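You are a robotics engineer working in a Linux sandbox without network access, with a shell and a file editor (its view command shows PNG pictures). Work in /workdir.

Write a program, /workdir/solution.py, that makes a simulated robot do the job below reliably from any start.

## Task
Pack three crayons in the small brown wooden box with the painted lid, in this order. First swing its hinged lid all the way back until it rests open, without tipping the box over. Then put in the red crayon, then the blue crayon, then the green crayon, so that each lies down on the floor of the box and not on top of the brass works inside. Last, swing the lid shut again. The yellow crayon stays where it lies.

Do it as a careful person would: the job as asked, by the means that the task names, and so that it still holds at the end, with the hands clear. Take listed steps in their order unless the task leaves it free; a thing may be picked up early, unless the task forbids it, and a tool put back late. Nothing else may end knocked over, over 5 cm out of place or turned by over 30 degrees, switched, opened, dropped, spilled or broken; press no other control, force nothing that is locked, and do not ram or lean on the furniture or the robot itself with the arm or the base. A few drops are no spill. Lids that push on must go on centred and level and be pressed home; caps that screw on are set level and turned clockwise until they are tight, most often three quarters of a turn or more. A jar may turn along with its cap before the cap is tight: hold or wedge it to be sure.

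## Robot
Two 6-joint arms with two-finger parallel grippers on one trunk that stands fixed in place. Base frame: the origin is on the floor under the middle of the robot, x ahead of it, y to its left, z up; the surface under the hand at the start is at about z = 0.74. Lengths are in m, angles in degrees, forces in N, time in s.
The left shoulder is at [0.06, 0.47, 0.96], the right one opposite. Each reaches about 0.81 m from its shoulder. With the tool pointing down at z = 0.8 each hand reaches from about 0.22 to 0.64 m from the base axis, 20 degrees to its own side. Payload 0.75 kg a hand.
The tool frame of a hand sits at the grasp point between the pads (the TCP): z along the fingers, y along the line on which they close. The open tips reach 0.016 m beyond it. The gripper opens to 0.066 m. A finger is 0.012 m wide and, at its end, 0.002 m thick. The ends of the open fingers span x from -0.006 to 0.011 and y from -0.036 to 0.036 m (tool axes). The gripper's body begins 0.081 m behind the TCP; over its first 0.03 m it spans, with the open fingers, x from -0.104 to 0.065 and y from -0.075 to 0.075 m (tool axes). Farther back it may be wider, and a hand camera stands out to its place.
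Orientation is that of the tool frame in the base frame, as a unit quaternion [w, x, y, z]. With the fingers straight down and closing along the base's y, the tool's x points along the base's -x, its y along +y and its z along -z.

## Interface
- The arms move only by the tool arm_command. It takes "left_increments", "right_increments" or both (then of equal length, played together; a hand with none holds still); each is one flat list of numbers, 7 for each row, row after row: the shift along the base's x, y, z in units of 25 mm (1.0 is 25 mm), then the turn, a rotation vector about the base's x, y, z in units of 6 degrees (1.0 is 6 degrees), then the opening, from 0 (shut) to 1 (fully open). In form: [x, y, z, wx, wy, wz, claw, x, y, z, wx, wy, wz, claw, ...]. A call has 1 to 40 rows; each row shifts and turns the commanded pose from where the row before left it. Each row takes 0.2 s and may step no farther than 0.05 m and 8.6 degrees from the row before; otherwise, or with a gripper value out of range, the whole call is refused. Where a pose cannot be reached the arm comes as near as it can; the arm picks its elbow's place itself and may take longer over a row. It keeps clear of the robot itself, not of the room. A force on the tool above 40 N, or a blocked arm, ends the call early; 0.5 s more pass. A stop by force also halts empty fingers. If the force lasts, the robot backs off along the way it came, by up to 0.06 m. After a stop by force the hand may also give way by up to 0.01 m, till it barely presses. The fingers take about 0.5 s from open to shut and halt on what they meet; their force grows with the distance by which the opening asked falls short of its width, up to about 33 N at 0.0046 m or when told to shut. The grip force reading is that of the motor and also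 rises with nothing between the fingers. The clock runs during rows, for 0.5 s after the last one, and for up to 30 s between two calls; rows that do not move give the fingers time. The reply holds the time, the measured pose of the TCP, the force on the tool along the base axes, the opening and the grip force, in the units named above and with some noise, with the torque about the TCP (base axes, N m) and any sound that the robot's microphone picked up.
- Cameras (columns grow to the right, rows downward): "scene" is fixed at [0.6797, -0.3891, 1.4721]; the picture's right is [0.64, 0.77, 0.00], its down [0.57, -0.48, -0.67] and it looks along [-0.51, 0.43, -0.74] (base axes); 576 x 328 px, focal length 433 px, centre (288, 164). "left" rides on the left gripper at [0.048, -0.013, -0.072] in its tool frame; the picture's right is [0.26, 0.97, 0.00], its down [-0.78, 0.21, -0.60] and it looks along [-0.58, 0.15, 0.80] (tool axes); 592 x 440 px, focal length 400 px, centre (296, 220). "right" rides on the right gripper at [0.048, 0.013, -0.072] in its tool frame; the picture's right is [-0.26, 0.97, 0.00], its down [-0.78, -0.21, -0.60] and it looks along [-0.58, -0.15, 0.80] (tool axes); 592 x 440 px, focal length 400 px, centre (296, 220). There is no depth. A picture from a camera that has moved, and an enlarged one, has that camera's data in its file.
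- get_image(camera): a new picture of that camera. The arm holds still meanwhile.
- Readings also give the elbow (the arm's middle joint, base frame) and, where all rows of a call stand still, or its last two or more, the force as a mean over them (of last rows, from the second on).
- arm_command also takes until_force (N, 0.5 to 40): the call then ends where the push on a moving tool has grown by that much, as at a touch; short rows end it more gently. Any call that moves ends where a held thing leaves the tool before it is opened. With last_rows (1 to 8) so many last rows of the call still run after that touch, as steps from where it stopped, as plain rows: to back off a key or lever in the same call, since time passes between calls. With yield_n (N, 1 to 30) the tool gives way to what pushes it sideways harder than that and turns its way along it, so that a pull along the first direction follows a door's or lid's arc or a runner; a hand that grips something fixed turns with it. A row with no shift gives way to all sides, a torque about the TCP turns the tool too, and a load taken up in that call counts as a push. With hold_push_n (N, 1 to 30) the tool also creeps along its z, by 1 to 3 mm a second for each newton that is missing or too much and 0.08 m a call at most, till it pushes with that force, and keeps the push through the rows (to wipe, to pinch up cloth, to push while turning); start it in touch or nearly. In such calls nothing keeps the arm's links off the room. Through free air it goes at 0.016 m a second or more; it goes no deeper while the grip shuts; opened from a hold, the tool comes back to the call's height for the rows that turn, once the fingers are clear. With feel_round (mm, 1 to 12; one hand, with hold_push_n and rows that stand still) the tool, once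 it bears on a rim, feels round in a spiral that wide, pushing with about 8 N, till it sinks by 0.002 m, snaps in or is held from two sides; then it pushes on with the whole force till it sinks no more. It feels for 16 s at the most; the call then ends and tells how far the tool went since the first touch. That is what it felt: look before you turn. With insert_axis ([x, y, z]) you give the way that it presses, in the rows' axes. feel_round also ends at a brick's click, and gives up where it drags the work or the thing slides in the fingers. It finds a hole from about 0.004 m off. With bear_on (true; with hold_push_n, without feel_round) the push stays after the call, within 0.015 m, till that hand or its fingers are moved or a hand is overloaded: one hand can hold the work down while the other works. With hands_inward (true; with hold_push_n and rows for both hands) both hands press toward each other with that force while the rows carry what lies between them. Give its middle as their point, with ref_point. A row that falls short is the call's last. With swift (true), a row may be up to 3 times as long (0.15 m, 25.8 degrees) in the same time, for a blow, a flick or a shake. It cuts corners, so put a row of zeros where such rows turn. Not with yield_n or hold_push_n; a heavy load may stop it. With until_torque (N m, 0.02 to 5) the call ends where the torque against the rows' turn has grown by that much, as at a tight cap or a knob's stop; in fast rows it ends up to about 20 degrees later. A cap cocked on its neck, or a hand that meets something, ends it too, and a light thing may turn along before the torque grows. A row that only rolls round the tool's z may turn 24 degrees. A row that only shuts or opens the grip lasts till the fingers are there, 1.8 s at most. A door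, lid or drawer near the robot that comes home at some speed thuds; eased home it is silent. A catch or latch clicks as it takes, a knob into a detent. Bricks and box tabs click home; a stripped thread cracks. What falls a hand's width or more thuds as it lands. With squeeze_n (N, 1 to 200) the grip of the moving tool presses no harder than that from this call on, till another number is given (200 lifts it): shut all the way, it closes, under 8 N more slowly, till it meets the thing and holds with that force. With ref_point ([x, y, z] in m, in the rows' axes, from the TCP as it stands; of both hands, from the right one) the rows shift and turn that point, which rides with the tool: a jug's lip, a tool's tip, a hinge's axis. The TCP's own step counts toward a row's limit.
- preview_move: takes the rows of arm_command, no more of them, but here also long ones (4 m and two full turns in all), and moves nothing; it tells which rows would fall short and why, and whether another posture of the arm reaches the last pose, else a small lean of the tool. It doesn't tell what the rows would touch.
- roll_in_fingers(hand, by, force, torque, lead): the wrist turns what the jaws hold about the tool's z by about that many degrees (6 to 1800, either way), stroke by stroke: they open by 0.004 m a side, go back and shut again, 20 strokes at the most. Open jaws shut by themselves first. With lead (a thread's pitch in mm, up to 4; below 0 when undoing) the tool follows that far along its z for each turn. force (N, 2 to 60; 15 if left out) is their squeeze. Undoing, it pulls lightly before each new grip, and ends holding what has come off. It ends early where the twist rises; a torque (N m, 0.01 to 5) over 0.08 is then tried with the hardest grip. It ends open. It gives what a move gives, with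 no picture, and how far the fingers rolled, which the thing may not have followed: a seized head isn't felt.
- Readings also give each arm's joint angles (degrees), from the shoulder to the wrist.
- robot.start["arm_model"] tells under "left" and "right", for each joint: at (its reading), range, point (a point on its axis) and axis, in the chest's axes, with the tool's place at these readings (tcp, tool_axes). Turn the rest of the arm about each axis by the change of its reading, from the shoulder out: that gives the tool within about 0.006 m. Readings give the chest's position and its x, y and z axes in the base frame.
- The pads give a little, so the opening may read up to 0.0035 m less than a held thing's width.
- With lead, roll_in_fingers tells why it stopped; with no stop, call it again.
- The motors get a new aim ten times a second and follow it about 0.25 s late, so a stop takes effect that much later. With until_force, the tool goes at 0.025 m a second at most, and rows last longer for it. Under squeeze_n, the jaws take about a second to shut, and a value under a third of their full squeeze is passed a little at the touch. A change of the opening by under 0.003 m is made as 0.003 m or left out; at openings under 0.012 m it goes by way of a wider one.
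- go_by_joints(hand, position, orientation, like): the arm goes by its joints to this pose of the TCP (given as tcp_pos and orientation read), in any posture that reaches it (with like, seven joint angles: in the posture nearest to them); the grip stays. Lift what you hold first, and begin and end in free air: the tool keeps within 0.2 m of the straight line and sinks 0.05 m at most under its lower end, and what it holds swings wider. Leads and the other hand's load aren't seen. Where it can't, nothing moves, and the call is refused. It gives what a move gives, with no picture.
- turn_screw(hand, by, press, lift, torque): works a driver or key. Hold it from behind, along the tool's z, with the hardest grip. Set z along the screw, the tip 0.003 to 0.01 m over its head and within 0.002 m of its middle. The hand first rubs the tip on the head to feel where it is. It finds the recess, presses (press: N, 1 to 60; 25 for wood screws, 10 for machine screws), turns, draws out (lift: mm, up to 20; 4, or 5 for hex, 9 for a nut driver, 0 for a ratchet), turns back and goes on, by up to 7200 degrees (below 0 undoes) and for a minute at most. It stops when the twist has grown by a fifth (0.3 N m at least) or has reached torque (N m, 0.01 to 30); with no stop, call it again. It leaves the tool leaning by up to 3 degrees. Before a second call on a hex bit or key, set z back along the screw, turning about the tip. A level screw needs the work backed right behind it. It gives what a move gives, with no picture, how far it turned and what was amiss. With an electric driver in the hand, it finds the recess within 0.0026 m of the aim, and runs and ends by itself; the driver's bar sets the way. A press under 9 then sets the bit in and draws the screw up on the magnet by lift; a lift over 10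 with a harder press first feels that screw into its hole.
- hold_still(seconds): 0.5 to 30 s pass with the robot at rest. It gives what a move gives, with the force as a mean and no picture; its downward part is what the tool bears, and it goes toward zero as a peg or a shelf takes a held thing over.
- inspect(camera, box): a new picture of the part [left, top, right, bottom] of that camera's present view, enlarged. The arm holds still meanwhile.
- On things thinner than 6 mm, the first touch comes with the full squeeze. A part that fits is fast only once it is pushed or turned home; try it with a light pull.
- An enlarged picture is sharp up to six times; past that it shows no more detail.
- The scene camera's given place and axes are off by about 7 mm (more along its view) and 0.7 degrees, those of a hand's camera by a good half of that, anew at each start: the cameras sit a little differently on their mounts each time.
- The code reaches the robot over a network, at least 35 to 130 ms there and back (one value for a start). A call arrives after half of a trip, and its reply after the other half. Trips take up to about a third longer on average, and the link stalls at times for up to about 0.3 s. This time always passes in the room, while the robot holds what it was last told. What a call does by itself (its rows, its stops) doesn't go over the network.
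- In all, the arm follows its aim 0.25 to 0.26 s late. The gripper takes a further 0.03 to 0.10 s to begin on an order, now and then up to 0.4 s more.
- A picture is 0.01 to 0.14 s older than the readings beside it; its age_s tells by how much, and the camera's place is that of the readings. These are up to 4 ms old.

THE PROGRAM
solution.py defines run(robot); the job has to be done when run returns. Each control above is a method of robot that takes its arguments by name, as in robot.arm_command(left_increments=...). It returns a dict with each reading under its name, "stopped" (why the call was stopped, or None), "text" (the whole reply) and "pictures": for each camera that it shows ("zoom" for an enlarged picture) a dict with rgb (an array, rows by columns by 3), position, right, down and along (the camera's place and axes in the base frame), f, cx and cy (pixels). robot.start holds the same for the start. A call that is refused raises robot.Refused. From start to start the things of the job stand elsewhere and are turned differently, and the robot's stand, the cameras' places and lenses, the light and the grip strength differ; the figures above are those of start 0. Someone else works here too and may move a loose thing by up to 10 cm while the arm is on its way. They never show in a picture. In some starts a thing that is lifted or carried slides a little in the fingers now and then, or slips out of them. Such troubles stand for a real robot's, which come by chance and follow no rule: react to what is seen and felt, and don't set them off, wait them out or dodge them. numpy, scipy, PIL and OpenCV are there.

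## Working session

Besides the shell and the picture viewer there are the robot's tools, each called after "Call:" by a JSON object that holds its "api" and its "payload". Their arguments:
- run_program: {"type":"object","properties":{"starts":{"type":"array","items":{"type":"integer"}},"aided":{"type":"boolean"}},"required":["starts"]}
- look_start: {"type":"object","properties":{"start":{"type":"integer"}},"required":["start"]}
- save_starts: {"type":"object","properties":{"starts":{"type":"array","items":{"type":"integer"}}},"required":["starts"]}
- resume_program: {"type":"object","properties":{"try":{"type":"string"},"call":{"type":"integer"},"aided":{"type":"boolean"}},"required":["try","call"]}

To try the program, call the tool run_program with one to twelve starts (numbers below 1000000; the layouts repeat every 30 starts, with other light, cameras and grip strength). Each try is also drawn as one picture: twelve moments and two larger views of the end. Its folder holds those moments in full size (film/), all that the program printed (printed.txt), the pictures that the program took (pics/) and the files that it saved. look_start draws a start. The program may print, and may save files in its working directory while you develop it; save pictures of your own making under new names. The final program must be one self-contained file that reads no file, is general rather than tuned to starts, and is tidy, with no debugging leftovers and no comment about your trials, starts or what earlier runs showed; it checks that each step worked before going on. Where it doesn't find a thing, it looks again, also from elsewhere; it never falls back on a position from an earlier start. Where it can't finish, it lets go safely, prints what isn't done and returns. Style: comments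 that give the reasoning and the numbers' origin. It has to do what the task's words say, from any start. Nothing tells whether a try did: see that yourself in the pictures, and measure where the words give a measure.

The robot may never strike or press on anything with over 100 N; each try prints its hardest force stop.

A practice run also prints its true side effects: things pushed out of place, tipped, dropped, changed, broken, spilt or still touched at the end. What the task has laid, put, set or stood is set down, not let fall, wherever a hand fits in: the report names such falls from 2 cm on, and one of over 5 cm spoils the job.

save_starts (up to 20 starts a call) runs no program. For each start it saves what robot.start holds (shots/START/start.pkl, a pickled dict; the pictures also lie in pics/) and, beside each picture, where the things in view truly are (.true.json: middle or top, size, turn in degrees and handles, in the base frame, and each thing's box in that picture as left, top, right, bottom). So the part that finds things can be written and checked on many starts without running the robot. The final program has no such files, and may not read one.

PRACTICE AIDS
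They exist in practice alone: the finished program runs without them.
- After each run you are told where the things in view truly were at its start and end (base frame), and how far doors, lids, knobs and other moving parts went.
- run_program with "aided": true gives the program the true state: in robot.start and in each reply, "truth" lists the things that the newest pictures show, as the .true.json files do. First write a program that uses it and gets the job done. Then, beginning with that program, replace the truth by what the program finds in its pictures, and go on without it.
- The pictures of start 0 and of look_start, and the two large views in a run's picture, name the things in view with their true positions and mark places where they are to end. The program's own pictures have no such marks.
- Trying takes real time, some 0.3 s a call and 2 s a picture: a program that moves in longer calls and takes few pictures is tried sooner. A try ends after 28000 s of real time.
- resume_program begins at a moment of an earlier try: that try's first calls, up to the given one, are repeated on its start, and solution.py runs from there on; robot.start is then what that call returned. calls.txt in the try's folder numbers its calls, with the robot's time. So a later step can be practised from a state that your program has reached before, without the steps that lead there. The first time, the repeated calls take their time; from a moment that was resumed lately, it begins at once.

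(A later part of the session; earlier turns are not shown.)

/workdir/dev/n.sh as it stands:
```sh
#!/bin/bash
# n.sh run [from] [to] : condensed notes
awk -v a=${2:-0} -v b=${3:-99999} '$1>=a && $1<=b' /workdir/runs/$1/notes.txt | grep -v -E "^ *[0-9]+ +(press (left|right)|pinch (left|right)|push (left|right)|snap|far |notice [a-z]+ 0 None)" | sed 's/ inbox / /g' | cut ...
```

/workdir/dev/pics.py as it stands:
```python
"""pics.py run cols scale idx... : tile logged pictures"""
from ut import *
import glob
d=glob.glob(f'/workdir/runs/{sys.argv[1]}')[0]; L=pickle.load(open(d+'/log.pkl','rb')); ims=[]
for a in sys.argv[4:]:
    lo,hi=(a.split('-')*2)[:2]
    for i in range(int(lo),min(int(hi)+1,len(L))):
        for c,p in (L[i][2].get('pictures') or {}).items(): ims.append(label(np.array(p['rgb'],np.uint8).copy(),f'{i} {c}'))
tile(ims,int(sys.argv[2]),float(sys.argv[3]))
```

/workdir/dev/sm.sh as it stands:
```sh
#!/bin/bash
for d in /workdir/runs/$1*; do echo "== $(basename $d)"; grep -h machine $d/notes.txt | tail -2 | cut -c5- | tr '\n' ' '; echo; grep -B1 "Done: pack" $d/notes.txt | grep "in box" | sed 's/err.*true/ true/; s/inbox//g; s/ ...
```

Call:
{"api": "run_program", "payload": {"starts": [17,23,11,13,15,16], "aided": true}}

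```text
start 17: the program ran to its end; ended at 806 s after 259 calls; force stops 7, the hardest at 40 N; side effects: none; picture: runs/032_start17/film.png
truly, at the start (base frame, m): music box lid middle [0.585, -0.05, 0.816], turned to -0.0 degrees (shut 0.0, open 100.0); wax crayon middle [0.276, -0.11, 0.745], turned 11.0 degrees; music box middle [0.584, -0.049, 0.775], turned 38.0 degrees; wax crayon middle [0.262, 0.107, 0.745], turned -170.0 degrees; wax crayon middle [0.295, -0.002, 0.745], turned 99.0 degrees; sewing run button middle [0.505, -0.26, 0.93], slid to -0.0 (shut 0.0, open 0.003); presser foot middle [0.571, -0.214, 0.858], slid to 0.0003 (shut 0.0, open 0.016); sewing machine middle [0.552, -0.365, 0.876], turned -90.0 degrees; wax crayon middle [0.33, 0.27, 0.745], turned 90.0 degrees; bobbin winder middle [0.56, -0.49, 1.014], slid to 0.0 (shut 0.0, open 0.02); stitch dial middle [0.485, -0.515, 0.9], turned to 0.0 degrees (shut 0.0, open 180.0); wool ball middle [0.483, 0.274, 0.764], turned 91.0 degrees
truly, at the end (base frame, m): music box lid middle [0.578, -0.041, 0.816], turned to -0.0 degrees (shut 0.0, open 100.0); music box middle [0.577, -0.04, 0.775], turned 31.0 degrees; wax crayon middle [0.596, -0.076, 0.765], turned 120.0 degrees; wax crayon middle [0.521, -0.075, 0.765], turned -150.0 degrees; bobbin winder middle [0.56, -0.49, 1.014], slid to 0.0 (shut 0.0, open 0.02); stitch dial middle [0.485, -0.515, 0.9], turned to 0.0 degrees (shut 0.0, open 180.0); sewing hand wheel middle [0.56, -0.584, 0.945], turned to 0.0 degrees (shut 0.0, open 360.0); sewing machine middle [0.552, -0.365, 0.876], turned -90.0 degrees; sewing machine switch middle [0.456, -0.515, 0.77], turned to -10.0 degrees (shut -10.0,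 open 10.0); sewing needle bar middle [0.554, -0.255, 0.875], slid to 0.0004 (shut 0.0, open 0.022); wax crayon middle [0.33, 0.27, 0.745], turned 90.0 degrees; presser foot middle [0.571, -0.214, 0.858], slid to 0.0003 (shut 0.0, open 0.016); cotton reel middle [0.39, -0.65, 0.762], turned 90.0 degrees; cotton reel middle [0.44, -0.65, 0.762], turned 90.0 degrees
truly, parts that move: music box lid turns from 0 (shut) to 100 (open) degrees: -0 at the start, -0 to 100 on the way, -0 at the end; sewing run button slides from 0 (shut) to 3 (open) mm: -0 at the start, -0 to -0 on the way, -0 at the end; presser foot slides from 0 (shut) to 16 (open) mm: 0.3 at the start, 0.3 to 0.3 on the way, 0.3 at the end; bobbin winder slides from 0 (shut) to 20 (open) mm: 0 at the start, 0 to 0 on the way, 0 at the end; stitch dial turns from 0 (shut) to 180 (open) degrees: 0 at the start, 0 to 0 on the way, 0 at the end; winder cone turns from 0 (shut) to 360 (open) degrees: 0 at the start, 0 to 0 on the way, 0 at the end; sewing machine switch turns from -10 (shut) to 10 (open) degrees: -10 at the start, -10 to -10 on the way, -10 at the end; wool winder crank turns from 0 (shut) to 360 (open) degrees: 0 at the start, 0 to 0 on the way, 0 at the end
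Setback: stopped in row 7 (right hand): the force on the tool passed its limit at 40 N (the readings are from after the
Setback: stopped in row 8 (right hand): the force on the tool passed its limit at 40 N (the readings are from after the
calls 260 cpu 207

start 23: the program ran to its end; ended at 703 s after 225 calls; force stops 0; side effects: none; picture: runs/032_start23/film.png
truly, at the start (base frame, m): music box lid middle [0.552, 0.008, 0.816], turned to -0.0 degrees (shut 0.0, open 100.0); wax crayon middle [0.316, -0.111, 0.745], turned -56.0 degrees; music box middle [0.551, 0.009, 0.775], turned 38.0 degrees; wax crayon middle [0.42, 0.154, 0.745], turned -48.0 degrees; wax crayon middle [0.298, 0.124, 0.745], turned 50.0 degrees; sewing run button middle [0.555, -0.26, 0.93], slid to -0.0 (shut 0.0, open 0.003); sewing needle bar middle [0.604, -0.255, 0.875], slid to 0.0004 (shut 0.0, open 0.022); presser foot middle [0.621, -0.214, 0.858], slid to 0.0003 (shut 0.0, open 0.016); wax crayon middle [0.38, 0.27, 0.745], turned 90.0 degrees; music box crank middle [0.616, 0.082, 0.769], turned to -0.0 degrees (shut 0.0, open 360.0); sewing machine middle [0.602, -0.365, 0.876], turned -90.0 degrees; wool ball middle [0.533, 0.274, 0.764], turned 91.0 degrees
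truly, at the end (base frame, m): music box lid middle [0.548, 0.015, 0.816], turned to -0.0 degrees (shut 0.0, open 100.0); wax crayon middle [0.534, 0.056, 0.765], turned 126.0 degrees; music box middle [0.548, 0.016, 0.775], turned 39.0 degrees; wax crayon middle [0.497, -0.027, 0.765], turned -141.0 degrees; stitch dial middle [0.535, -0.515, 0.9], turned to 0.0 degrees (shut 0.0, open 180.0); sewing hand wheel middle [0.61, -0.584, 0.945], turned to 0.0 degrees (shut 0.0, open 360.0); wax crayon middle [0.38, 0.27, 0.745], turned 90.0 degrees; sewing machine middle [0.602, -0.365, 0.876], turned -90.0 degrees; sewing machine switch middle [0.506, -0.515, 0.77], turned to -10.0 degrees (shut -10.0, open 10.0); cotton patch middle [0.42, 0.55, 0.74], its own corners [[0.32, 0.65, 0.74], [0.32, 0.45, 0.74], [0.52, 0.45, 0.74], [0.52, 0.65, 0.74]], 100% lying open; wool ball middle [0.532, 0.368, 0.767], turned 90.0 degrees; cotton reel middle [0.44, -0.65, 0.762], turned 90.0 degrees; wool ball middle [0.533, 0.274, 0.764], turned 91.0 degrees; cotton reel middle [0.49, -0.65, 0.762], turned 90.0 degrees; wool winder crank middle [0.628, 0.405, 0.795], turned to 0.0 degrees (shut 0.0, open 360.0)
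truly, parts that move: music box lid turns from 0 (shut) to 100 (open) degrees: -0 at the start, -0 to 100 on the way, -0 at the end; sewing run button slides from 0 (shut) to 3 (open) mm: -0 at the start, -0 to -0 on the way, -0 at the end; sewing needle bar slides from 0 (shut) to 22 (open) mm: 0.4 at the start, 0.4 to 0.4 on the way, 0.4 at the end; presser foot slides from 0 (shut) to 16 (open) mm: 0.3 at the start, 0.3 to 0.3 on the way, 0.3 at the end; music box crank turns from 0 (shut) to 360 (open) degrees: -0 at the start, -0 to -0 on the way, -0 at the end; wool winder crank turns from 0 (shut) to 360 (open) degrees: 0 at the start, 0 to 0 on the way, 0 at the end; stitch dial turns from 0 (shut) to 180 (open) degrees: 0 at the start, 0 to 0 on the way, 0 at the end; sewing hand wheel turns from 0 (shut) to 360 (open) degrees: 0 at the start, 0 to 0 on the way, 0 at the end
Setback: stopped in row 21 (left hand): the held thing left the tool; the commanded pose is now the measured one
Setback: the red crayon has slid in the fingers
calls 226 cpu 176

start 11: the program ran to its end; ended at 576 s after 195 calls; force stops 0; side effects: none; picture: runs/032_start11/film.png
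truly, at the start (base frame, m): music box lid middle [0.493, 0.111, 0.816], turned to -0.0 degrees (shut 0.0, open 100.0); wax crayon middle [0.341, -0.172, 0.745], turned 160.0 degrees; music box middle [0.494, 0.112, 0.775], turned -25.0 degrees; wax crayon middle [0.288, 0.188, 0.745], turned 8.0 degrees; wax crayon middle [0.3, -0.005, 0.745], turned -91.0 degrees; sewing run button middle [0.555, -0.26, 0.93], slid to -0.0 (shut 0.0, open 0.003); sewing needle bar middle [0.604, -0.255, 0.875], slid to 0.0004 (shut 0.0, open 0.022); presser foot middle [0.621, -0.214, 0.858], slid to 0.0003 (shut 0.0, open 0.016); wax crayon middle [0.38, 0.27, 0.745], turned 90.0 degrees; music box crank middle [0.589, 0.088, 0.769], turned to -0.0 degrees (shut 0.0, open 360.0); wool ball middle [0.533, 0.274, 0.764], turned 91.0 degrees; wool ball middle [0.531, 0.368, 0.767], turned 90.0 degrees; sewing machine middle [0.603, -0.365, 0.876], turned -90.0 degrees
truly, at the end (base frame, m): music box lid middle [0.494, 0.111, 0.816], turned to -0.0 degrees (shut 0.0, open 100.0); wax crayon middle [0.513, 0.149, 0.765], turned 65.0 degrees; music box middle [0.494, 0.112, 0.775], turned -26.0 degrees; wax crayon middle [0.471, 0.078, 0.765], turned 65.0 degrees; wax crayon middle [0.434, 0.138, 0.765], turned 154.0 degrees; stitch dial middle [0.535, -0.515, 0.9], turned to 0.0 degrees (shut 0.0, open 180.0); sewing hand wheel middle [0.61, -0.583, 0.945], turned to 0.0 degrees (shut 0.0, open 360.0); wax crayon middle [0.38, 0.27, 0.745], turned 90.0 degrees; sewing machine middle [0.603, -0.365, 0.876], turned -90.0 degrees; cotton patch middle [0.42, 0.55, 0.74], its own corners [[0.32, 0.65, 0.74], [0.32, 0.45, 0.74], [0.52, 0.45, 0.74], [0.52, 0.65, 0.74]], 100%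 lying open; sewing machine switch middle [0.506, -0.515, 0.77], turned to -10.0 degrees (shut -10.0, open 10.0); wool ball middle [0.531, 0.368, 0.767], turned 90.0 degrees; wool ball middle [0.533, 0.274, 0.764], turned 91.0 degrees; cotton reel middle [0.44, -0.65, 0.762], turned 90.0 degrees; presser foot middle [0.621, -0.214, 0.858], slid to 0.0003 (shut 0.0, open 0.016)
truly, parts that move: music box lid turns from 0 (shut) to 100 (open) degrees: -0 at the start, -0 to 100 on the way, -0 at the end; sewing run button slides from 0 (shut) to 3 (open) mm: -0 at the start, -0 to -0 on the way, -0 at the end; sewing needle bar slides from 0 (shut) to 22 (open) mm: 0.4 at the start, 0.4 to 0.4 on the way, 0.4 at the end; presser foot slides from 0 (shut) to 16 (open) mm: 0.3 at the start, 0.3 to 0.3 on the way, 0.3 at the end; music box crank turns from 0 (shut) to 360 (open) degrees: -0 at the start, -0 to -0 on the way, -0 at the end; wool winder crank turns from 0 (shut) to 360 (open) degrees: 0 at the start, 0 to 0 on the way, 0 at the end; stitch dial turns from 0 (shut) to 180 (open) degrees: 0 at the start, 0 to 0 on the way, 0 at the end; sewing hand wheel turns from 0 (shut) to 360 (open) degrees: 0 at the start, 0 to 0 on the way, 0 at the end
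calls 196 cpu 151

start 13: the program ran to its end; ended at 577 s after 197 calls; force stops 0; side effects: none; picture: runs/032_start13/film.png
truly, at the start (base frame, m): music box lid middle [0.568, -0.117, 0.816], turned to -0.0 degrees (shut 0.0, open 100.0); wax crayon middle [0.402, -0.172, 0.745], turned 66.0 degrees; music box middle [0.568, -0.116, 0.775], turned 13.0 degrees; wax crayon middle [0.386, 0.138, 0.745], turned -98.0 degrees; wax crayon middle [0.319, -0.139, 0.745], turned -164.0 degrees; wax crayon middle [0.38, 0.17, 0.745], turned 90.0 degrees; wool ball middle [0.533, 0.174, 0.764], turned 91.0 degrees; wool ball middle [0.531, 0.268, 0.767], turned 90.0 degrees; sewing run button middle [0.555, -0.36, 0.93], slid to -0.0 (shut 0.0, open 0.003); wool winder crank middle [0.628, 0.305, 0.795], turned to 0.0 degrees (shut 0.0, open 360.0); winder cone middle [0.68, 0.25, 0.825], turned to 0.0 degrees (shut 0.0, open 360.0); wool winder middle [0.68, 0.195, 0.765], turned -90.0 degrees
truly, at the end (base frame, m): music box lid middle [0.569, -0.106, 0.816], turned to -0.0 degrees (shut 0.0, open 100.0); wax crayon middle [0.568, -0.063, 0.765], turned 99.0 degrees; music box middle [0.569, -0.105, 0.775], turned 9.0 degrees; wax crayon middle [0.566, -0.148, 0.765], turned 99.0 degrees; wax crayon middle [0.503, -0.117, 0.765], turned -171.0 degrees; sewing run button middle [0.555, -0.36, 0.93], slid to -0.0 (shut 0.0, open 0.003); stitch dial middle [0.535, -0.615, 0.9], turned to 0.0 degrees (shut 0.0, open 180.0); cotton patch middle [0.42, 0.45, 0.74], its own corners [[0.32, 0.55, 0.74], [0.32, 0.35, 0.74], [0.52, 0.35, 0.74], [0.52, 0.55, 0.74]], 100% lying open; sewing machine middle [0.603, -0.465, 0.876], turned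 -90.0 degrees; presser foot middle [0.621, -0.314, 0.858], slid to 0.0003 (shut 0.0, open 0.016); sewing machine switch middle [0.506, -0.615, 0.77], turned to -10.0 degrees (shut -10.0, open 10.0); wool ball middle [0.531, 0.268, 0.767], turned 90.0 degrees; wax crayon middle [0.38, 0.17, 0.745], turned 90.0 degrees
truly, parts that move: music box lid turns from 0 (shut) to 100 (open) degrees: -0 at the start, -0 to 100 on the way, -0 at the end; sewing run button slides from 0 (shut) to 3 (open) mm: -0 at the start, -0 to -0 on the way, -0 at the end; wool winder crank turns from 0 (shut) to 360 (open) degrees: 0 at the start, 0 to 0 on the way, 0 at the end; winder cone turns from 0 (shut) to 360 (open) degrees: 0 at the start, 0 to 0 on the way, 0 at the end; presser foot slides from 0 (shut) to 16 (open) mm: 0.3 at the start, 0.3 to 0.3 on the way, 0.3 at the end; stitch dial turns from 0 (shut) to 180 (open) degrees: 0 at the start, 0 to 0 on the way, 0 at the end; sewing machine switch turns from -10 (shut) to 10 (open) degrees: -10 at the start, -10 to -10 on the way, -10 at the end; music box crank turns from 0 (shut) to 360 (open) degrees: -0 at the start, -0 to -0 on the way, -0 at the end
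calls 198 cpu 136

start 15: the program ran to its end; ended at 1583 s after 430 calls; force stops 0; side effects: none; picture: runs/032_start15/film.png
truly, at the start (base frame, m): music box lid middle [0.584, -0.001, 0.816], turned to -0.0 degrees (shut 0.0, open 100.0); wax crayon middle [0.358, -0.025, 0.745], turned 92.0 degrees; music box middle [0.584, -0.002, 0.775], turned -173.0 degrees; wax crayon middle [0.271, 0.145, 0.745], turned -170.0 degrees; wax crayon middle [0.368, 0.055, 0.745], turned 167.0 degrees; sewing run button middle [0.505, -0.21, 0.93], slid to -0.0 (shut 0.0, open 0.003); presser foot middle [0.571, -0.164, 0.858], slid to 0.0003 (shut 0.0, open 0.016); music box crank middle [0.491, -0.031, 0.769], turned to -0.0 degrees (shut 0.0, open 360.0); wax crayon middle [0.33, 0.32, 0.745], turned 90.0 degrees; sewing machine middle [0.553, -0.315, 0.876], turned -90.0 degrees; wool ball middle [0.483, 0.324, 0.764], turned 91.0 degrees; bobbin winder middle [0.56, -0.44, 1.014], slid to 0.0 (shut 0.0, open 0.02); stitch dial middle [0.485, -0.465, 0.9], turned to 0.0 degrees (shut 0.0, open 180.0); wool ball middle [0.481, 0.418, 0.767], turned 90.0 degrees
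truly, at the end (base frame, m): music box lid middle [0.593, -0.072, 0.866], turned to 100.0 degrees (shut 0.0, open 100.0); wax crayon middle [0.581, -0.043, 0.765], turned 100.0 degrees; music box middle [0.582, -0.002, 0.775], turned -171.0 degrees; wax crayon middle [0.567, 0.037, 0.765], turned 98.0 degrees; wax crayon middle [0.516, -0.01, 0.765], turned 9.0 degrees; stitch dial middle [0.485, -0.465, 0.9], turned to 0.0 degrees (shut 0.0, open 180.0); bobbin winder middle [0.56, -0.44, 1.014], slid to 0.0 (shut 0.0, open 0.02); sewing machine switch middle [0.456, -0.465, 0.77], turned to -10.0 degrees (shut -10.0, open 10.0); sewing machine middle [0.553, -0.315, 0.876], turned -90.0 degrees; cotton reel middle [0.39, -0.6, 0.762], turned 90.0 degrees; cotton reel middle [0.44, -0.6, 0.762], turned 90.0 degrees; sewing needle bar middle [0.554, -0.205, 0.875], slid to 0.0004 (shut 0.0, open 0.022); presser foot middle [0.571, -0.164, 0.858], slid to 0.0003 (shut 0.0, open 0.016)
truly, parts that move: music box lid turns from 0 (shut) to 100 (open) degrees: -0 at the start, -0 to 100 on the way, 100 at the end; sewing run button slides from 0 (shut) to 3 (open) mm: -0 at the start, -0 to -0 on the way, -0 at the end; presser foot slides from 0 (shut) to 16 (open) mm: 0.3 at the start, 0.3 to 0.3 on the way, 0.3 at the end; music box crank turns from 0 (shut) to 360 (open) degrees: -0 at the start, -0 to -0 on the way, -0 at the end; bobbin winder slides from 0 (shut) to 20 (open) mm: 0 at the start, 0 to 0 on the way, 0 at the end; stitch dial turns from 0 (shut) to 180 (open) degrees: 0 at the start, 0 to 0 on the way, 0 at the end; wool winder crank turns from 0 (shut) to 360 (open) degrees: 0 at the start, 0 to 0 on the way, 0 at the end; winder cone turns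 from 0 (shut) to 360 (open) degrees: 0 at the start, 0 to 0 on the way, 0 at the end
Setback: the red crayon is not where it was
Setback: the box cannot be made out
Setback: the box cannot be made out
Setback: the box cannot be made out
Setback: the box cannot be made out
Setback: the box cannot be made out
Setback: the box cannot be made out
Setback: the box cannot be made out
Setback: the box cannot be made out
Setback: the box cannot be made out
Setback: the box cannot be made out
Setback: the box cannot be made out
Setback: the box has been moved
Not done: shut the lid
calls 431 cpu 479

start 16: the program ran to its end; ended at 618 s after 195 calls; force stops 0; side effects: none; picture: runs/032_start16/film.png
truly, at the start (base frame, m): music box lid middle [0.572, -0.006, 0.816], turned to -0.0 degrees (shut 0.0, open 100.0); wax crayon middle [0.316, -0.194, 0.745], turned -86.0 degrees; music box middle [0.572, -0.005, 0.775], turned -7.0 degrees; wax crayon middle [0.291, 0.237, 0.745], turned 29.0 degrees; wax crayon middle [0.34, -0.001, 0.745], turned 35.0 degrees; sewing run button middle [0.505, -0.21, 0.93], slid to -0.0 (shut 0.0, open 0.003); presser foot middle [0.571, -0.164, 0.858], slid to 0.0003 (shut 0.0, open 0.016); sewing machine middle [0.552, -0.315, 0.876], turned -90.0 degrees; wax crayon middle [0.33, 0.32, 0.745], turned 90.0 degrees; bobbin winder middle [0.56, -0.44, 1.014], slid to 0.0 (shut 0.0, open 0.02); stitch dial middle [0.485, -0.465, 0.9], turned to 0.0 degrees (shut 0.0, open 180.0); wool ball middle [0.483, 0.324, 0.764], turned 91.0 degrees; music box crank middle [0.67, 0.0, 0.769], turned to -0.0 degrees (shut 0.0, open 360.0); wool ball middle [0.482, 0.418, 0.767], turned 90.0 degrees
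truly, at the end (base frame, m): music box lid middle [0.575, 0.004, 0.816], turned to -0.0 degrees (shut 0.0, open 100.0); music box middle [0.575, 0.005, 0.775], turned -14.0 degrees; stitch dial middle [0.485, -0.465, 0.9], turned to 0.0 degrees (shut 0.0, open 180.0); bobbin winder middle [0.56, -0.44, 1.014], slid to 0.0 (shut 0.0, open 0.02); sewing hand wheel middle [0.56, -0.534, 0.945], turned to 0.0 degrees (shut 0.0, open 360.0); sewing machine middle [0.552, -0.315, 0.876], turned -90.0 degrees; sewing machine switch middle [0.456, -0.465, 0.77], turned to -10.0 degrees (shut -10.0, open 10.0); wax crayon middle [0.33, 0.32, 0.745], turned 90.0 degrees; cotton reel middle [0.39, -0.6, 0.762], turned 90.0 degrees; sewing needle bar middle [0.554, -0.205, 0.875], slid to 0.0004 (shut 0.0, open 0.022); cotton reel middle [0.44, -0.6, 0.762], turned 90.0 degrees; cotton reel middle [0.49, -0.6, 0.762], turned 90.0 degrees; presser foot middle [0.571, -0.164, 0.858], slid to 0.0003 (shut 0.0, open 0.016); cotton reel middle [0.54, -0.6, 0.762], turned 90.0 degrees
truly, parts that move: music box lid turns from 0 (shut) to 100 (open) degrees: -0 at the start, -0 to 100 on the way, -0 at the end; sewing run button slides from 0 (shut) to 3 (open) mm: -0 at the start, -0 to -0 on the way, -0 at the end; presser foot slides from 0 (shut) to 16 (open) mm: 0.3 at the start, 0.3 to 0.3 on the way, 0.3 at the end; bobbin winder slides from 0 (shut) to 20 (open) mm: 0 at the start, 0 to 0 on the way, 0 at the end; stitch dial turns from 0 (shut) to 180 (open) degrees: 0 at the start, 0 to 0 on the way, 0 at the end; music box crank turns from 0 (shut) to 360 (open) degrees: -0 at the start, -0.1 to -0 on the way, -0 at the end; winder cone turns from 0 (shut) to 360 (open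) degrees: 0 at the start, 0 to 0 on the way, 0 at the end; sewing machine switch turns from -10 (shut) to 10 (open) degrees: -10 at the start, -10 to -10 on the way, -10 at the end
calls 196 cpu 142
```

```bash
cd /workdir/dev; ./sm.sh 032; grep -n "Done" ../runs/032_start15/notes.txt; W=150 ./n.sh 032_start15 175 250 | grep -v -E "tip|press 2"
```

```text
== 032_start11
machine[0.618 -0.359 0.674] true [0.603, -0.365, 0.876] 0.0 machine[0.628 -0.352 0.598] true [0.603, -0.365, 0.876] 0.0 
 95  red 0.983  [-2.9 40.9 29.9 180 4]  true  [1 42 25] 123  blue 1  [-6.9 -40.1 23.8 180 2.2]  true  [-7 -41 25] 180  green 1  [-65.5 -2.2 28.3 -90.3 -4.2]  true  [-65 -3 25] 
== 032_start13
machine[0.594 -0.478 -0.372] machine[0.596 -0.453 -0.473] 
 75  red 0.918  [5.1 41.5 26.7 -180 -0.5]  true  [7 41 25] 125  blue 1  [-9.5 -42.4 23.3 -179 1.7]  true  [-10 -41 25] 181  green 1  [-66.4 -1.9 24.9 -90.1 1.6]  true  [-67 -2 25] 
== 032_start15
machine[0.556 -0.288 -0.0133] true [0.553, -0.315, 0.876] 0.0 machine[0.576 -0.312 -0.0654] true [0.553, -0.315, 0.876] 0.0 
 88  red 0.93  [8 39.4 23.8 1.5 1.3]  true  [8 40 25] 117  blue 1  [9.3 -42.2 24.9 -1.3 2.1]  true  [9 -41 25] 170  green 1  [66.7 -1.9 25.3 -89.6 2.4]  true  [66 -2 25] 
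== 032_start16
machine[0.551 -0.326 -0.752] true [0.552, -0.315, 0.876] 0.0 machine[0.551 -0.338 -0.752] true [0.552, -0.315, 0.876] 0.0 
 76  red 0.979  [-5.3 41.6 24.9 -179 -0.1]  true  [-4 41 25] 112  blue 1  [-12.2 -42 25.2 -180 1]  true  [-12 -42 25] 175  green 1  [-66.6 -0.8 26.4 -90.6 2.3]  true  [-67 -0 25] 
== 032_start17
machine[0.543 -0.366 -0.748] true [0.552, -0.365, 0.876] 0.0 machine[0.543 -0.366 -0.748] true [0.552, -0.365, 0.876] 0.0 
105  red 1  [-5.9 41.4 24.2 179 1.6]  true  [-6 41 25] 171  blue 1  [-4.8 -41.1 29 180 1.8]  true  [-3 -42 25] 243  green 1  [-66.3 -1.8 24.5 -90.4 2.6]  true  [-66 -1 25] 
== 032_start23
machine[0.609 -0.359 0.713] true [0.602, -0.365, 0.876] 0.0 machine[0.607 -0.358 0.713] true [0.602, -0.365, 0.876] 0.0 
108  red 0.972  [18.1 41.9 26.1 177 1.9]  true  [14 40 25] 152  blue 1  [-14.5 -41.5 29.7 -180 0.2]  true  [-14 -41 25] 210  green 1  [-66.2 -2.4 26.9 -90 -2.5]  true  [-66 -2 25] 
38: 49 ## Done: open the lid
88: 88 ## Done: pack the red crayon
115:117 ## Done: pack the blue crayon
169:170 ## Done: pack the green crayon
177 locate box 0.748 [0.64]
179 track right 0 0 box [602 1 -170] lid 99.5 /[100] err [-20.4 0.3] 0.5
181 locate box 0.751 [0.657]
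183 track right 0 0 box [602 1 -171] lid 99.4 /[100] err [-20.5 0.3] 0.3
185 locate box 0.732 [0.663]
187 track right 0 0 box [602 1 -171] lid 99.4 /[100] err [-20.4 0.3] 0.4
189 locate box 0.734 [0.629]
191 track right 0 0 box [602 1 -171] lid 99.3 /[100] err [-20.4 0.5] 0.4
193 locate box 0.738 [0.635]
193 ## Setback: the box cannot be made out
196 track right 0 0 box [602 1 -171] lid 99.3 /[100] err [-20.2 0.4] 0.4
199 locate box 0.737 [0.635]
201 track right 0 0 box [602 1 -171] lid 99.2 /[100] err [-20.2 0.3] 0.4
203 locate box 0.734 [0.657]
205 track right 0 0 box [602 1 -171] lid 99.2 /[100] err [-20.3 0.5] 0.4
207 locate box 0.74 [0.657]
209 track right 0 0 box [602 1 -171] lid 99.2 /[100] err [-20.4 0.6] 0.4
211 locate box 0.739 [0.657]
214 track right 0 0 box [602 0 -171] lid 99.2 /[100] err [-20.2 0.7] 0.5
217 locate box 0.745 [0.685]
217 ## Setback: the box cannot be made out
219 track right 0 0 box [602 0 -171] lid 99.2 /[100] err [-20.5 0.8] 0.3
221 locate box 0.737 [0.702]
223 track right 0 0 box [602 0 -171] lid 99.3 /[100] err [-20.4 0.8] 0.5
225 locate box 0.74 [0.633]
227 track right 0 0 box [602 0 -171] lid 99.3 /[100] err [-19.9 0.7] 0.3
229 locate box 0.743 [0.689]
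232 track right 0 0 box [602 0 -170] lid 99.3 /[100] err [-20.5 1.1] 0.6
235 locate box 0.715 [0.638]
237 track right 0 0 box [602 0 -171] lid 99.3 /[100] err [-20 0.8] 0.4
239 locate box 0.726 [0.689]
239 ## Setback: the box cannot be made out
241 track right 0 0 box [602 0 -171] lid 99.3 /[100] err [-20 0.8] 0.4
243 locate box 0.732 [0.667]
245 track right 0 0 box [602 0 -171] lid 99.3 /[100] err [-20.1 1] 0.3
247 locate box 0.744 [0.699]
249 track right 0 0 box [602 0 -171] lid 99.3 /[100] err [-20.2 1.1] 0.4
```

```bash
cd /workdir/dev; W=150 ./n.sh 032_start15 0 176 | grep -E "track|locate|Setb|view cost|hover|on table|Done" | cut -c1-120; python pics.py 032_start15 3 0.7 173-183
```

```text
  9 locate box 2.25 [0.826 0.831 0.599 0.823]
 12 track left 0.752 0.163 box [599 9 -171] lid 0.0 /[-0] err [-16.3 -8.9] 2.4
 14 track left 0.938 0.3 box [600 -2 -172] lid 0.1 /[-0] err [-15.8 2] 0.7
 17 track scene 0.781 0.26 box [599 2 -173] lid 0.3 /[-0] err [-15.7 -1.9] 0.4
 19 track scene 0.971 0 box [599 2 -173] lid 0.4 /[-0] err [-15.6 -2.4] 0.3
 20 track left 0.657 0.183 box [601 2 -173] lid 0.3 /[-0] err [-17 -1.6] 0.1
 32 track left 0.671 0.176 box [601 2 -172] lid 47.3 /[54.8] err [-18.4 -1.3] 0.3
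 34 track left 0.689 -0.0333 box [601 2 -172] lid 47.4 /[54.8] err [-18.2 -1.6] 0.2
 38 track scene 0.576 -0.15 box [600 1 -172] lid 47.3 /[54.8] err [-17.1 -0.9] 0.1
 40 track scene 0.595 -0.0333 box [600 1 -172] lid 47.4 /[54.8] err [-17.1 -1] 0.1
 47 track left 0.813 -0.0909 box [601 0 -172] lid 100.4 /[100] err [-17.9 0.3] 0.4
 49 track left 0.792 0.214 box [601 1 -172] lid 100.3 /[100] err [-18.7 -0.8] 0.0
 49 ## Done: open the lid
 52 on table red 1 [244 -23.7 5 3.2 -0] err [-1.5 16 -0] yaw 9 dip -0/0
 55 on table red 1 [227 -9.4 5 -6.3 -0] err [17.4 4 0] yaw -0 dip -0/0
 55 ## Setback: the red crayon is not where it was
 59 on table red 1 [243 -19.7 5 3.4 -0] err [0.5 12 0] yaw 9 dip -0/0
 62 on table red 1 [228 -9.1 5 -6.3 -0] err [17.7 3.6 0] yaw -0 dip -0/0
 65 hover 1 [226 -8.9 5 -6.5 -0] err [19.2 3.4 0] yaw -0 dip -0/0
 72 track scene 0.916 -0.139 box [602 2 -172] lid 100.3 /[100] err [-19.1 -1.8] 0.5
 74 track scene 0.928 -0.144 box [602 3 -171] lid 100.3 /[100] err [-19.1 -1.9] 0.5
 75 track left 0.61 -0.0125 box [601 3 -171] lid 100.2 /[100] err [-18.9 -2.1] 0.6
 77 track left 0 0 box [601 3 -171] lid 100.2 /[100] err [-18.9 -2.1] 0.6
 86 track left 0.957 0.15 box [602 1 -171] lid 100.3 /[100] err [-19 -0.7] 0.6
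 88 track left 0.863 0.122 box [602 1 -172] lid 100.2 /[100] err [-19.5 -0.6] 0.5
 88 ## Done: pack the red crayon
 90 on table blue 0.679 [288 -193 5 91.9 0] err [17.7 4.6 0] yaw 0 dip 0/0
 93 hover 0.724 [288 -194 5 91 0] err [17.9 5.3 0] yaw -1 dip 0/0
 99 track scene 0.906 -0.141 box [602 2 -171] lid 100.2 /[100] err [-19.3 -1.3] 0.6
101 track scene 0.876 -0.132 box [602 2 -171] lid 100.2 /[100] err [-19.2 -1.4] 0.7
102 track left 0.947 0 box [602 2 -171] lid 100.3 /[100] err [-19.4 -1.1] 0.6
104 track left 0.917 0 box [602 2 -171] lid 100.2 /[100] err [-19.3 -1.1] 0.6
115 track left 0.949 0.15 box [602 3 -172] lid 100.2 /[100] err [-20 -0.1] 0.5
117 track left 0.847 0.146 box [602 3 -172] lid 100.2 /[100] err [-20.4 -0.3] 0.2
117 ## Done: pack the blue crayon
119 on table green 1 [206 -86.2 5 68.8 -0] err [18.1 4.1 0] yaw -0 dip -0/0
122 hover 1 [205 -86 5 68.6 0] err [19.3 4 0] yaw -0 dip 0/0
128 track scene 0.885 -0.13 box [602 4 -172] lid 100.1 /[100] err [-19.9 -0.8] 0.4
130 track scene 0.874 -0.123 box [602 4 -172] lid 100.1 /[100] err [-20 -0.9] 0.4
131 track left 0.786 0 box [602 4 -172] lid 100.1 /[100] err [-20.1 -0.8] 0.5
133 track left 0.708 0 box [602 4 -172] lid 100.1 /[100] err [-20 -0.8] 0.4
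144 track left 0.921 0.148 box [602 2 -172] lid 100.1 /[100] err [-19.7 0.3] 0.4
146 track left 0.883 -0.122 box [602 1 -172] lid 99.8 /[100] err [-20.1 1.8] 0.3
148 track scene 0.83 -0.278 box [602 3 -172] lid 99.7 /[100] err [-20.2 -0.3] 0.5
150 track scene 0.854 -0.28 box [602 3 -172] lid 99.6 /[100] err [-20.3 -0.4] 0.5
168 track left 0.957 0.149 box [603 2 -171] lid 99.7 /[100] err [-21.6 -0.1] 0.0
170 track left 0.944 0.114 box [603 1 -171] lid 99.6 /[100] err [-21 0.3] -0.0
170 ## Done: pack the green crayon
174 track right 0 0 box [603 1 -171] lid 99.6 /[100] err [-21 0.3] -0.0
```

View /workdir/tmp/a.png

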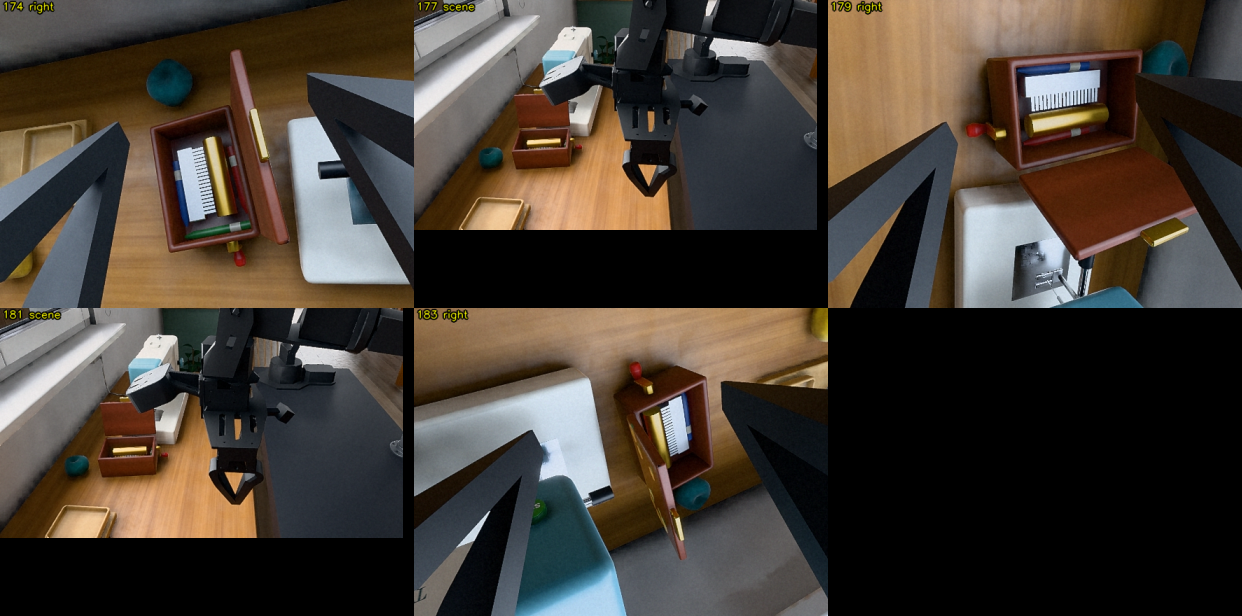

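```bash
cd /workdir; cat src/p2*.py
```

```text
# ---------------------------------------------------------------------------
# Pictures, and fitting the outlines of known shapes to them
# ---------------------------------------------------------------------------

class View:
    """A picture with its lens. `pose` is the best guess of the camera's true pose."""

    def __init__(self, picture, camera, q=None):
        self.camera, self.q, self.shades = camera, q, {}
        self.rgb = cv2.GaussianBlur(np.asarray(picture["rgb"], np.float32), (0, 0), 0.8)
        self.size = np.array(self.rgb.shape[1::-1])
        self.f = picture["f"]
        self.centre = np.array([picture["cx"], picture["cy"]]) - 0.5
        self.stated = shift(picture["position"])
        axes = np.stack([picture[k] for k in ("right", "down", "along")], axis=1)
        self.stated[:3, :3] = Rotation.from_matrix(axes).as_matrix()
        self.pose = self.stated
        self.hidden = np.zeros(self.rgb.shape[:2], np.uint8)

    def pixels(self, local):
        return local[..., :2] / np.maximum(local[..., 2:], 0.005) * self.f + self.centre

    def project(self, points):
        return self.pixels(carry(inverse(self.pose), points))

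    def rays(self, uv):
        xy = (np.asarray(uv, float) - self.centre) / self.f
        return unit(np.concatenate([xy, np.ones_like(xy[..., :1])], -1) @ self.pose[:3, :3].T)

    def at_height(self, uv, z):
        rays, eye = self.rays(uv), origin(self.pose)
        return eye + rays * (z - eye[2]) / np.minimum(rays[..., 2:], -1e-3)

    def hide(self, local, margin):
        """Mark the convex hull of these points (camera frame) as covered by the robot."""
        hull = cv2.convexHull(np.clip(self.pixels(local), -5000, 5000).astype(np.int32))
        cv2.fillConvexPoly(self.hidden, hull, 1)
        cv2.polylines(self.hidden, [hull], True, 1, 2 * margin)

    def shows(self, uv, border=3):
        inside = ((uv >= border) & (uv <= self.size - 1 - border)).all(-1)
        col, row = np.moveaxis(np.clip(uv, 0, self.size - 1).astype(int), -1, 0)
        return inside & (self.hidden[row, col] == 0)


def sample(image, uv):
    flat = np.clip(uv, -1e4, 1e4).reshape(1, -1, 2).astype(np.float32)
    parts = [cv2.remap(image, part, None, cv2.INTER_LINEAR, borderMode=cv2.BORDER_REPLICATE)
             for part in np.array_split(flat, 1 + flat.shape[1] // 32000, axis=1)]
    return np.hstack(parts).reshape(uv.shape[:-1] + image.shape[2:])


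FINGER_EDGE, WALL_EDGE, LID_EDGE, BRASS_EDGE, STEEL_EDGE, BAND_EDGE = range(6)
WAX_EDGE = {"red": 6, "green": 7, "blue": 8}


def edge_strength(view, uv, normals, kinds, offsets):
    """How well each place along each outward normal looks like that kind of edge."""
    spots = uv[:, None] + normals[:, None] * offsets[:, None]
    inner = sample(view.rgb, spots - 1.25 * normals[:, None])
    outer = sample(view.rgb, spots + 1.25 * normals[:, None])
    # Scaled so that a step counts about the same in shade as in full light.
    step = (outer - inner) / np.sqrt((inner + outer).mean(-1, keepdims=True) + 20)
    red, green, blue = np.moveaxis(step, -1, 0)
    # A shadow keeps the ratio of green to red, so this step ignores it.
    yellower = 2.5 * (green - red * (inner + outer + 10)[..., 1] / (inner + outer + 15)[..., 0])
    purer = 12 * (inner / (inner.sum(-1, keepdims=True) + 15) - outer / (outer.sum(-1, keepdims=True) + 15))
    strength = np.choose(kinds[:, None], [
        np.maximum(red, green),                    # fingers are darker than all else
        yellower,
        np.maximum(green, 1.3 * (green - blue)),   # the lacquer is dark, or in glare less yellow
        -yellower,
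        -0.5 * blue,
        -0.3 * (red + green + blue),
        *np.moveaxis(purer, -1, 0)])
    return np.maximum(strength, 0), view.shows(spots)


def fit_outline(view, outline, mean, cov, tolerance=0.3 * MM):
    """Bayesian fit of a shape's parameters to the edges in a picture.

    outline(x) samples the visible edges and returns place (the samples' places in
    the camera frame as a function of the parameters), their outward normals in the
    picture, their kinds and their weights. The result is the new mean and covariance,
    the share of samples that met an edge, and the number of those.
    """
    rng = np.random.default_rng(0)
    values, vectors = np.linalg.eigh(cov)
    root = vectors * np.sqrt(np.maximum(values, 0))
    identity = np.eye(len(mean))

    def linearise(z):
        place, normals, kinds, weights = outline(mean + root @ z)
        local = place(mean + root @ z)
        uv = view.pixels(local)
        slope = np.stack([((view.pixels(place(mean + root @ (z + 1e-3 * e))) - uv) * normals).sum(1)
                          for e in identity], axis=1) / 1e-3
        noise = 0.3 ** 2 + (tolerance * view.f / local[:, 2]) ** 2
        return uv, normals, kinds, slope, weights / noise

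    def search(z, spread):
        """Particle search, from blurred edges to sharp ones; gives a few distinct optima."""
        uv, normals, kinds, slope, _ = linearise(z)
        if len(uv) < 12:
            return []
        sigma = spread * np.median(length(slope))
        reach = int(np.clip(4 * sigma, 6, 110))
        strength, _ = edge_strength(view, uv, normals, kinds, np.arange(-reach, reach + 1.0))
        strength = strength / (strength + 0.7)
        basis = np.linalg.svd(slope, full_matrices=False)[2][:7]
        crowd = spread * 1.2 * rng.normal(size=(3000, len(basis))) @ basis
        blur = max(sigma / 3, 1.0)
        while True:
            bell = np.exp(-0.5 * (np.arange(-int(3 * blur), int(3 * blur) + 1) / blur) ** 2)
            wide = np.exp(ndimage.grey_dilation(np.log(strength + 0.02), structure=np.log(bell)[None]))
            index = np.clip(np.rint(crowd @ slope.T).astype(int) + reach, 0, 2 * reach)
            score = wide[np.arange(len(uv)), index].mean(1) - 0.002 * ((z + crowd) ** 2).sum(1)
            crowd = crowd[np.argsort(-score)[:60]]
            if blur <= 1.0:
                break
            blur = max(blur * 0.6, 1.0)
            seen = slope @ basis.T
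            leeway = np.linalg.inv(seen.T @ seen / len(uv) / (0.6 * blur) ** 2
                                   + np.eye(len(basis)) / (0.5 * spread) ** 2)
            steps = rng.normal(size=(1440, len(basis))) @ np.linalg.cholesky(leeway).T @ basis
            crowd = np.vstack([crowd, np.repeat(crowd, 24, axis=0) + steps])
        return [z + crowd[0]]

    def polish(z):
        """Robust Gauss-Newton steps onto the nearest strong edges."""
        for width in (2.5, 1.5, 1.0, 1.0):
            uv, normals, kinds, slope, weights = linearise(z)
            if len(uv) < 12:
                return mean, cov, 0.0, 0
            offsets = np.arange(-3 * width, 3 * width + 0.1, 0.2)
            strength, shown = edge_strength(view, uv, normals, kinds, offsets)
            peak = (strength == ndimage.maximum_filter1d(strength, 9, axis=1)) & shown
            peak[:, [0, -1]] = False
            merit = strength * peak * np.exp(-0.5 * (offsets / (1.5 * width)) ** 2)
            miss, found = offsets[merit.argmax(1)], merit.max(1) > 0.35
            step = np.zeros_like(z)
            for _ in range(4):
                w = weights * found / (1 + ((miss - slope @ step) / width) ** 2) ** 2
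                information = identity + slope.T @ (slope * w[:, None])
                step = np.linalg.solve(information, slope.T @ (w * miss) - z)
            z = z + step
        met = found & (np.abs(miss - slope @ step) < 1.5)
        return mean + root @ z, root @ np.linalg.inv(information) @ root.T, met.mean(), met.sum()

    starts = search(np.zeros(len(mean)), 1.0)
    # A large first step slides the samples along their edges, so search once more from there.
    starts += [z for start in list(starts) for z in search(start, 0.5)]
    return max((polish(z) for z in starts), key=lambda fit: fit[2], default=(mean, cov, 0.0, 0))


def outward_normals(view, local, along, outward):
    """Picture normals of edges that run `along` and face `outward` (camera frame)."""
    uv = view.pixels(local)
    tangent = unit(view.pixels(local + 1e-4 * along) - uv)
    normals = np.stack([tangent[:, 1], -tangent[:, 0]], axis=1)
    facing = ((view.pixels(local + 1e-4 * outward) - uv) * normals).sum(1)
    return normals * np.where(facing < 0, -1, 1)[:, None]


def rod_side(a, b, radius, eye, towards, spacing):
    """Samples on that silhouette line of a rod which lies on the side `towards`."""
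    count = max(3, int(length(b - a) / spacing))
    side = unit(np.cross(b - a, a - eye))
    side *= 1 if side @ towards > 0 else -1
    points = a + np.outer((np.arange(count) + 0.5) / count, b - a) + radius * side
    return np.hstack([points, np.tile([*unit(b - a), *side], (count, 1))])


def cuboid_silhouette(cuboid, radius, eye, spacing):
    """Silhouette lines of a cuboid with rounded edges: rows of point, direction, outward."""
    core = grown(cuboid, -radius)
    lines = []
    for axis, i, j in itertools.product(range(3), (0, 1), (0, 1)):
        u, v = (axis + 1) % 3, (axis + 2) % 3
        ends = core.copy()
        ends[:, u], ends[:, v] = core[i, u], core[j, v]
        out_u, out_v = 2 * i - 1, 2 * j - 1
        if ((eye[u] - cuboid[i, u]) * out_u > 0) != ((eye[v] - cuboid[j, v]) * out_v > 0):
            towards = np.eye(3)[u] * out_u + np.eye(3)[v] * out_v
            lines.append(rod_side(*ends, radius, eye, towards, spacing))
    return lines


def blocked_by(cuboid, eye, points, beyond=1.0):
    """Whether the sight lines to these points (or so much farther) pass through a cuboid."""
    low, high = ((corner - eye) / (points - eye + 1e-12) for corner in cuboid)
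    enter, leave = np.minimum(low, high).max(-1), np.maximum(low, high).min(-1)
    return (enter < leave) & (enter < beyond) & (leave > 0)


def seen_inside_box(eye, lid_angle, points):
    """Whether points in the box can be seen past its rim, lid and works (all in the box frame)."""
    sight, to_lid = eye - points, inverse(lid_pose(lid_angle))
    at_rim = points + sight * (HOLLOW[1, 2] - points[..., 2:]) / sight[..., 2:]
    part = ((BARREL_AXIS - points) * sight)[..., 1:].sum(-1) / (sight[..., 1:] ** 2).sum(-1)
    at_barrel = points + sight * np.maximum(part, 0)[..., None] - BARREL_AXIS
    return (((np.abs(at_rim[..., :2]) < HOLLOW[1, :2] + MM).all(-1) | (points[..., 2] > HOLLOW[1, 2]))
            & ((length(at_barrel[..., 1:]) > BARREL_RADIUS) | (np.abs(at_barrel[..., 0]) > BARREL_HALF))
            & ~blocked_by(WORKS, eye, points)
            & ~blocked_by(LID, carry(to_lid, eye), carry(to_lid, points))
            & ~blocked_by(TAB, carry(to_lid, eye), carry(to_lid, points)))


def box_outline(view, box_in_camera, lid_angle):
    """The box's outline for fit_outline; both arguments are functions of the parameters."""

    def outline(x):
        pose, lid = box_in_camera(x), lid_pose(lid_angle(x))
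        eye = origin(inverse(pose))
        lid_eye = carry(inverse(lid), eye)
        parts = [
            (WALL_EDGE, False, cuboid_silhouette(BODY, ROUNDING["body"], eye, 4 * MM)),
            (LID_EDGE, True, cuboid_silhouette(LID, ROUNDING["lid"], lid_eye, 4 * MM)),
            (BRASS_EDGE, True, cuboid_silhouette(TAB, ROUNDING["tab"], lid_eye, 2 * MM)),
            # The comb's rear edge is broken up by its teeth.
            (STEEL_EDGE, False, [line for line in cuboid_silhouette(COMB, 0, eye, 2.5 * MM)
                                 if line[:, 1].min() < COMB[1, 1] - MM and abs(line[0, 5]) < 0.5])]
        # Errors along one line are alike, so a line counts as three samples at most.
        rows = np.vstack([np.hstack([line, np.tile([kind, on_lid, min(0.25, 3 / len(line))],
                                                   (len(line), 1))])
                          for kind, on_lid, lines in parts for line in lines])
        kinds, on_lid = rows[:, 9].astype(int), rows[:, 10:11] > 0
        points, along, outward = (np.where(on_lid, moved, own) for own, moved in (
            (rows[:, :3], carry(lid, rows[:, :3])),
            (rows[:, 3:6], rows[:, 3:6] @ lid[:3, :3].T), (rows[:, 6:9], rows[:, 6:9] @ lid[:3, :3].T)))

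        # Wood in front of wood shows no edge, so such samples need a clear view beyond as well.
        beside = points + 2.1 * MM * outward
        beside_lid = carry(inverse(lid), beside)
        wood = (kinds == WALL_EDGE) | (kinds == LID_EDGE)
        depth = np.where(wood, 9.0, 0.995)
        clear = ~(blocked_by(BODY, eye, beside, depth) | blocked_by(LID, lid_eye, beside_lid, depth)
                  | blocked_by(TAB, lid_eye, beside_lid, depth))
        works = ~wood & ~on_lid[:, 0]
        keep = np.where(works, seen_inside_box(eye, lid_angle(x), beside), clear)
        local = carry(pose, points)
        keep &= view.shows(view.pixels(local), 5) & (local[:, 2] > 0.03)
        own, moves = rows[keep, :3], on_lid[keep]

        def place(y):
            return carry(box_in_camera(y), np.where(moves, carry(lid_pose(lid_angle(y)), own), own))

        normals = outward_normals(view, local[keep], along[keep] @ pose[:3, :3].T,
                                  outward[keep] @ pose[:3, :3].T)
        return place, normals, kinds[keep], rows[keep, 11]

    return outline


def rigid_outline(view, in_camera, edges, seen=lambda x, points: True):
    """An outline for fit_outline; edges(eye) lists the kind and the samples of each line."""

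    def outline(x):
        pose = in_camera(x)
        rows = np.vstack([np.hstack([line, np.tile([kind, min(0.5, 3 / len(line))], (len(line), 1))])
                          for kind, line in edges(origin(inverse(pose)))])
        local = carry(pose, rows[:, :3])
        keep = view.shows(view.pixels(local), 4) & (local[:, 2] > 0.03) & seen(x, rows[:, :3])
        rows = rows[keep]
        normals = outward_normals(view, local[keep], rows[:, 3:6] @ pose[:3, :3].T,
                                  rows[:, 6:9] @ pose[:3, :3].T)
        return lambda y: carry(in_camera(y), rows[:, :3]), normals, rows[:, 9].astype(int), rows[:, 10]

    return outline


def finger_edges(eye):
    """The three edges of each fully open finger that its camera sees against the room."""
    lines = np.array([[(8.4, 2.86, 14), (15.14, 17.05, -19), (0, 1000, 0)],
                      [(6.5, 0, 16), (-0.3, 0, 16), (0, 0, 1000)],
                      [(-2.5, 0.2, 14), (-15.92, 3.84, -24), (0, -1000, 0)]]) * MM
    for (a, b, outward), side in itertools.product(lines, (-1, 1)):
        a, b = ((end + FULL_OPENING / 2 * EY) * [1, side, 1] for end in (a, b))
        yield FINGER_EDGE, rod_side(a, b, 0, eye, outward * [1, side, 1], length(b - a) / 14.5)


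def crayon_edges(colour, eye):
    """A crayon's flanks, its cone, the rim of its blunt end and the borders of its paper band."""
    facing, wax = unit(eye * [0, 1, 1]), WAX_EDGE[colour]
    across = np.cross(EX, facing)
    for side in (across, -across):
        for a, b in ((-CRAYON_HALF + 2 * MM, BAND[0] - 2 * MM), (BAND[1] + 3 * MM, CONE_START - 2 * MM)):
            yield wax, rod_side(a * EX, b * EX, CRAYON_RADIUS, eye, side, 2 * MM)
        yield wax, rod_side(34 * MM * EX + 4 * MM * side, 44 * MM * EX + 1.2 * MM * side,
                            0, eye, side, 2 * MM)
    arc = unit(facing + np.outer(np.linspace(-0.7, 0.7, 7), across))
    rim = -1 if eye[0] < -CRAYON_HALF else 1
    for kind, x, way, half in ((BAND_EDGE, BAND[0], -1, 1), (BAND_EDGE, BAND[1], 1, 1),
                               (wax, -CRAYON_HALF, -1, 0.9 * rim)):
        yield kind, np.hstack([x * EX + half * CRAYON_RADIUS * arc, np.cross(EX, arc),
                               np.tile(way * EX, (len(arc), 1))])
```

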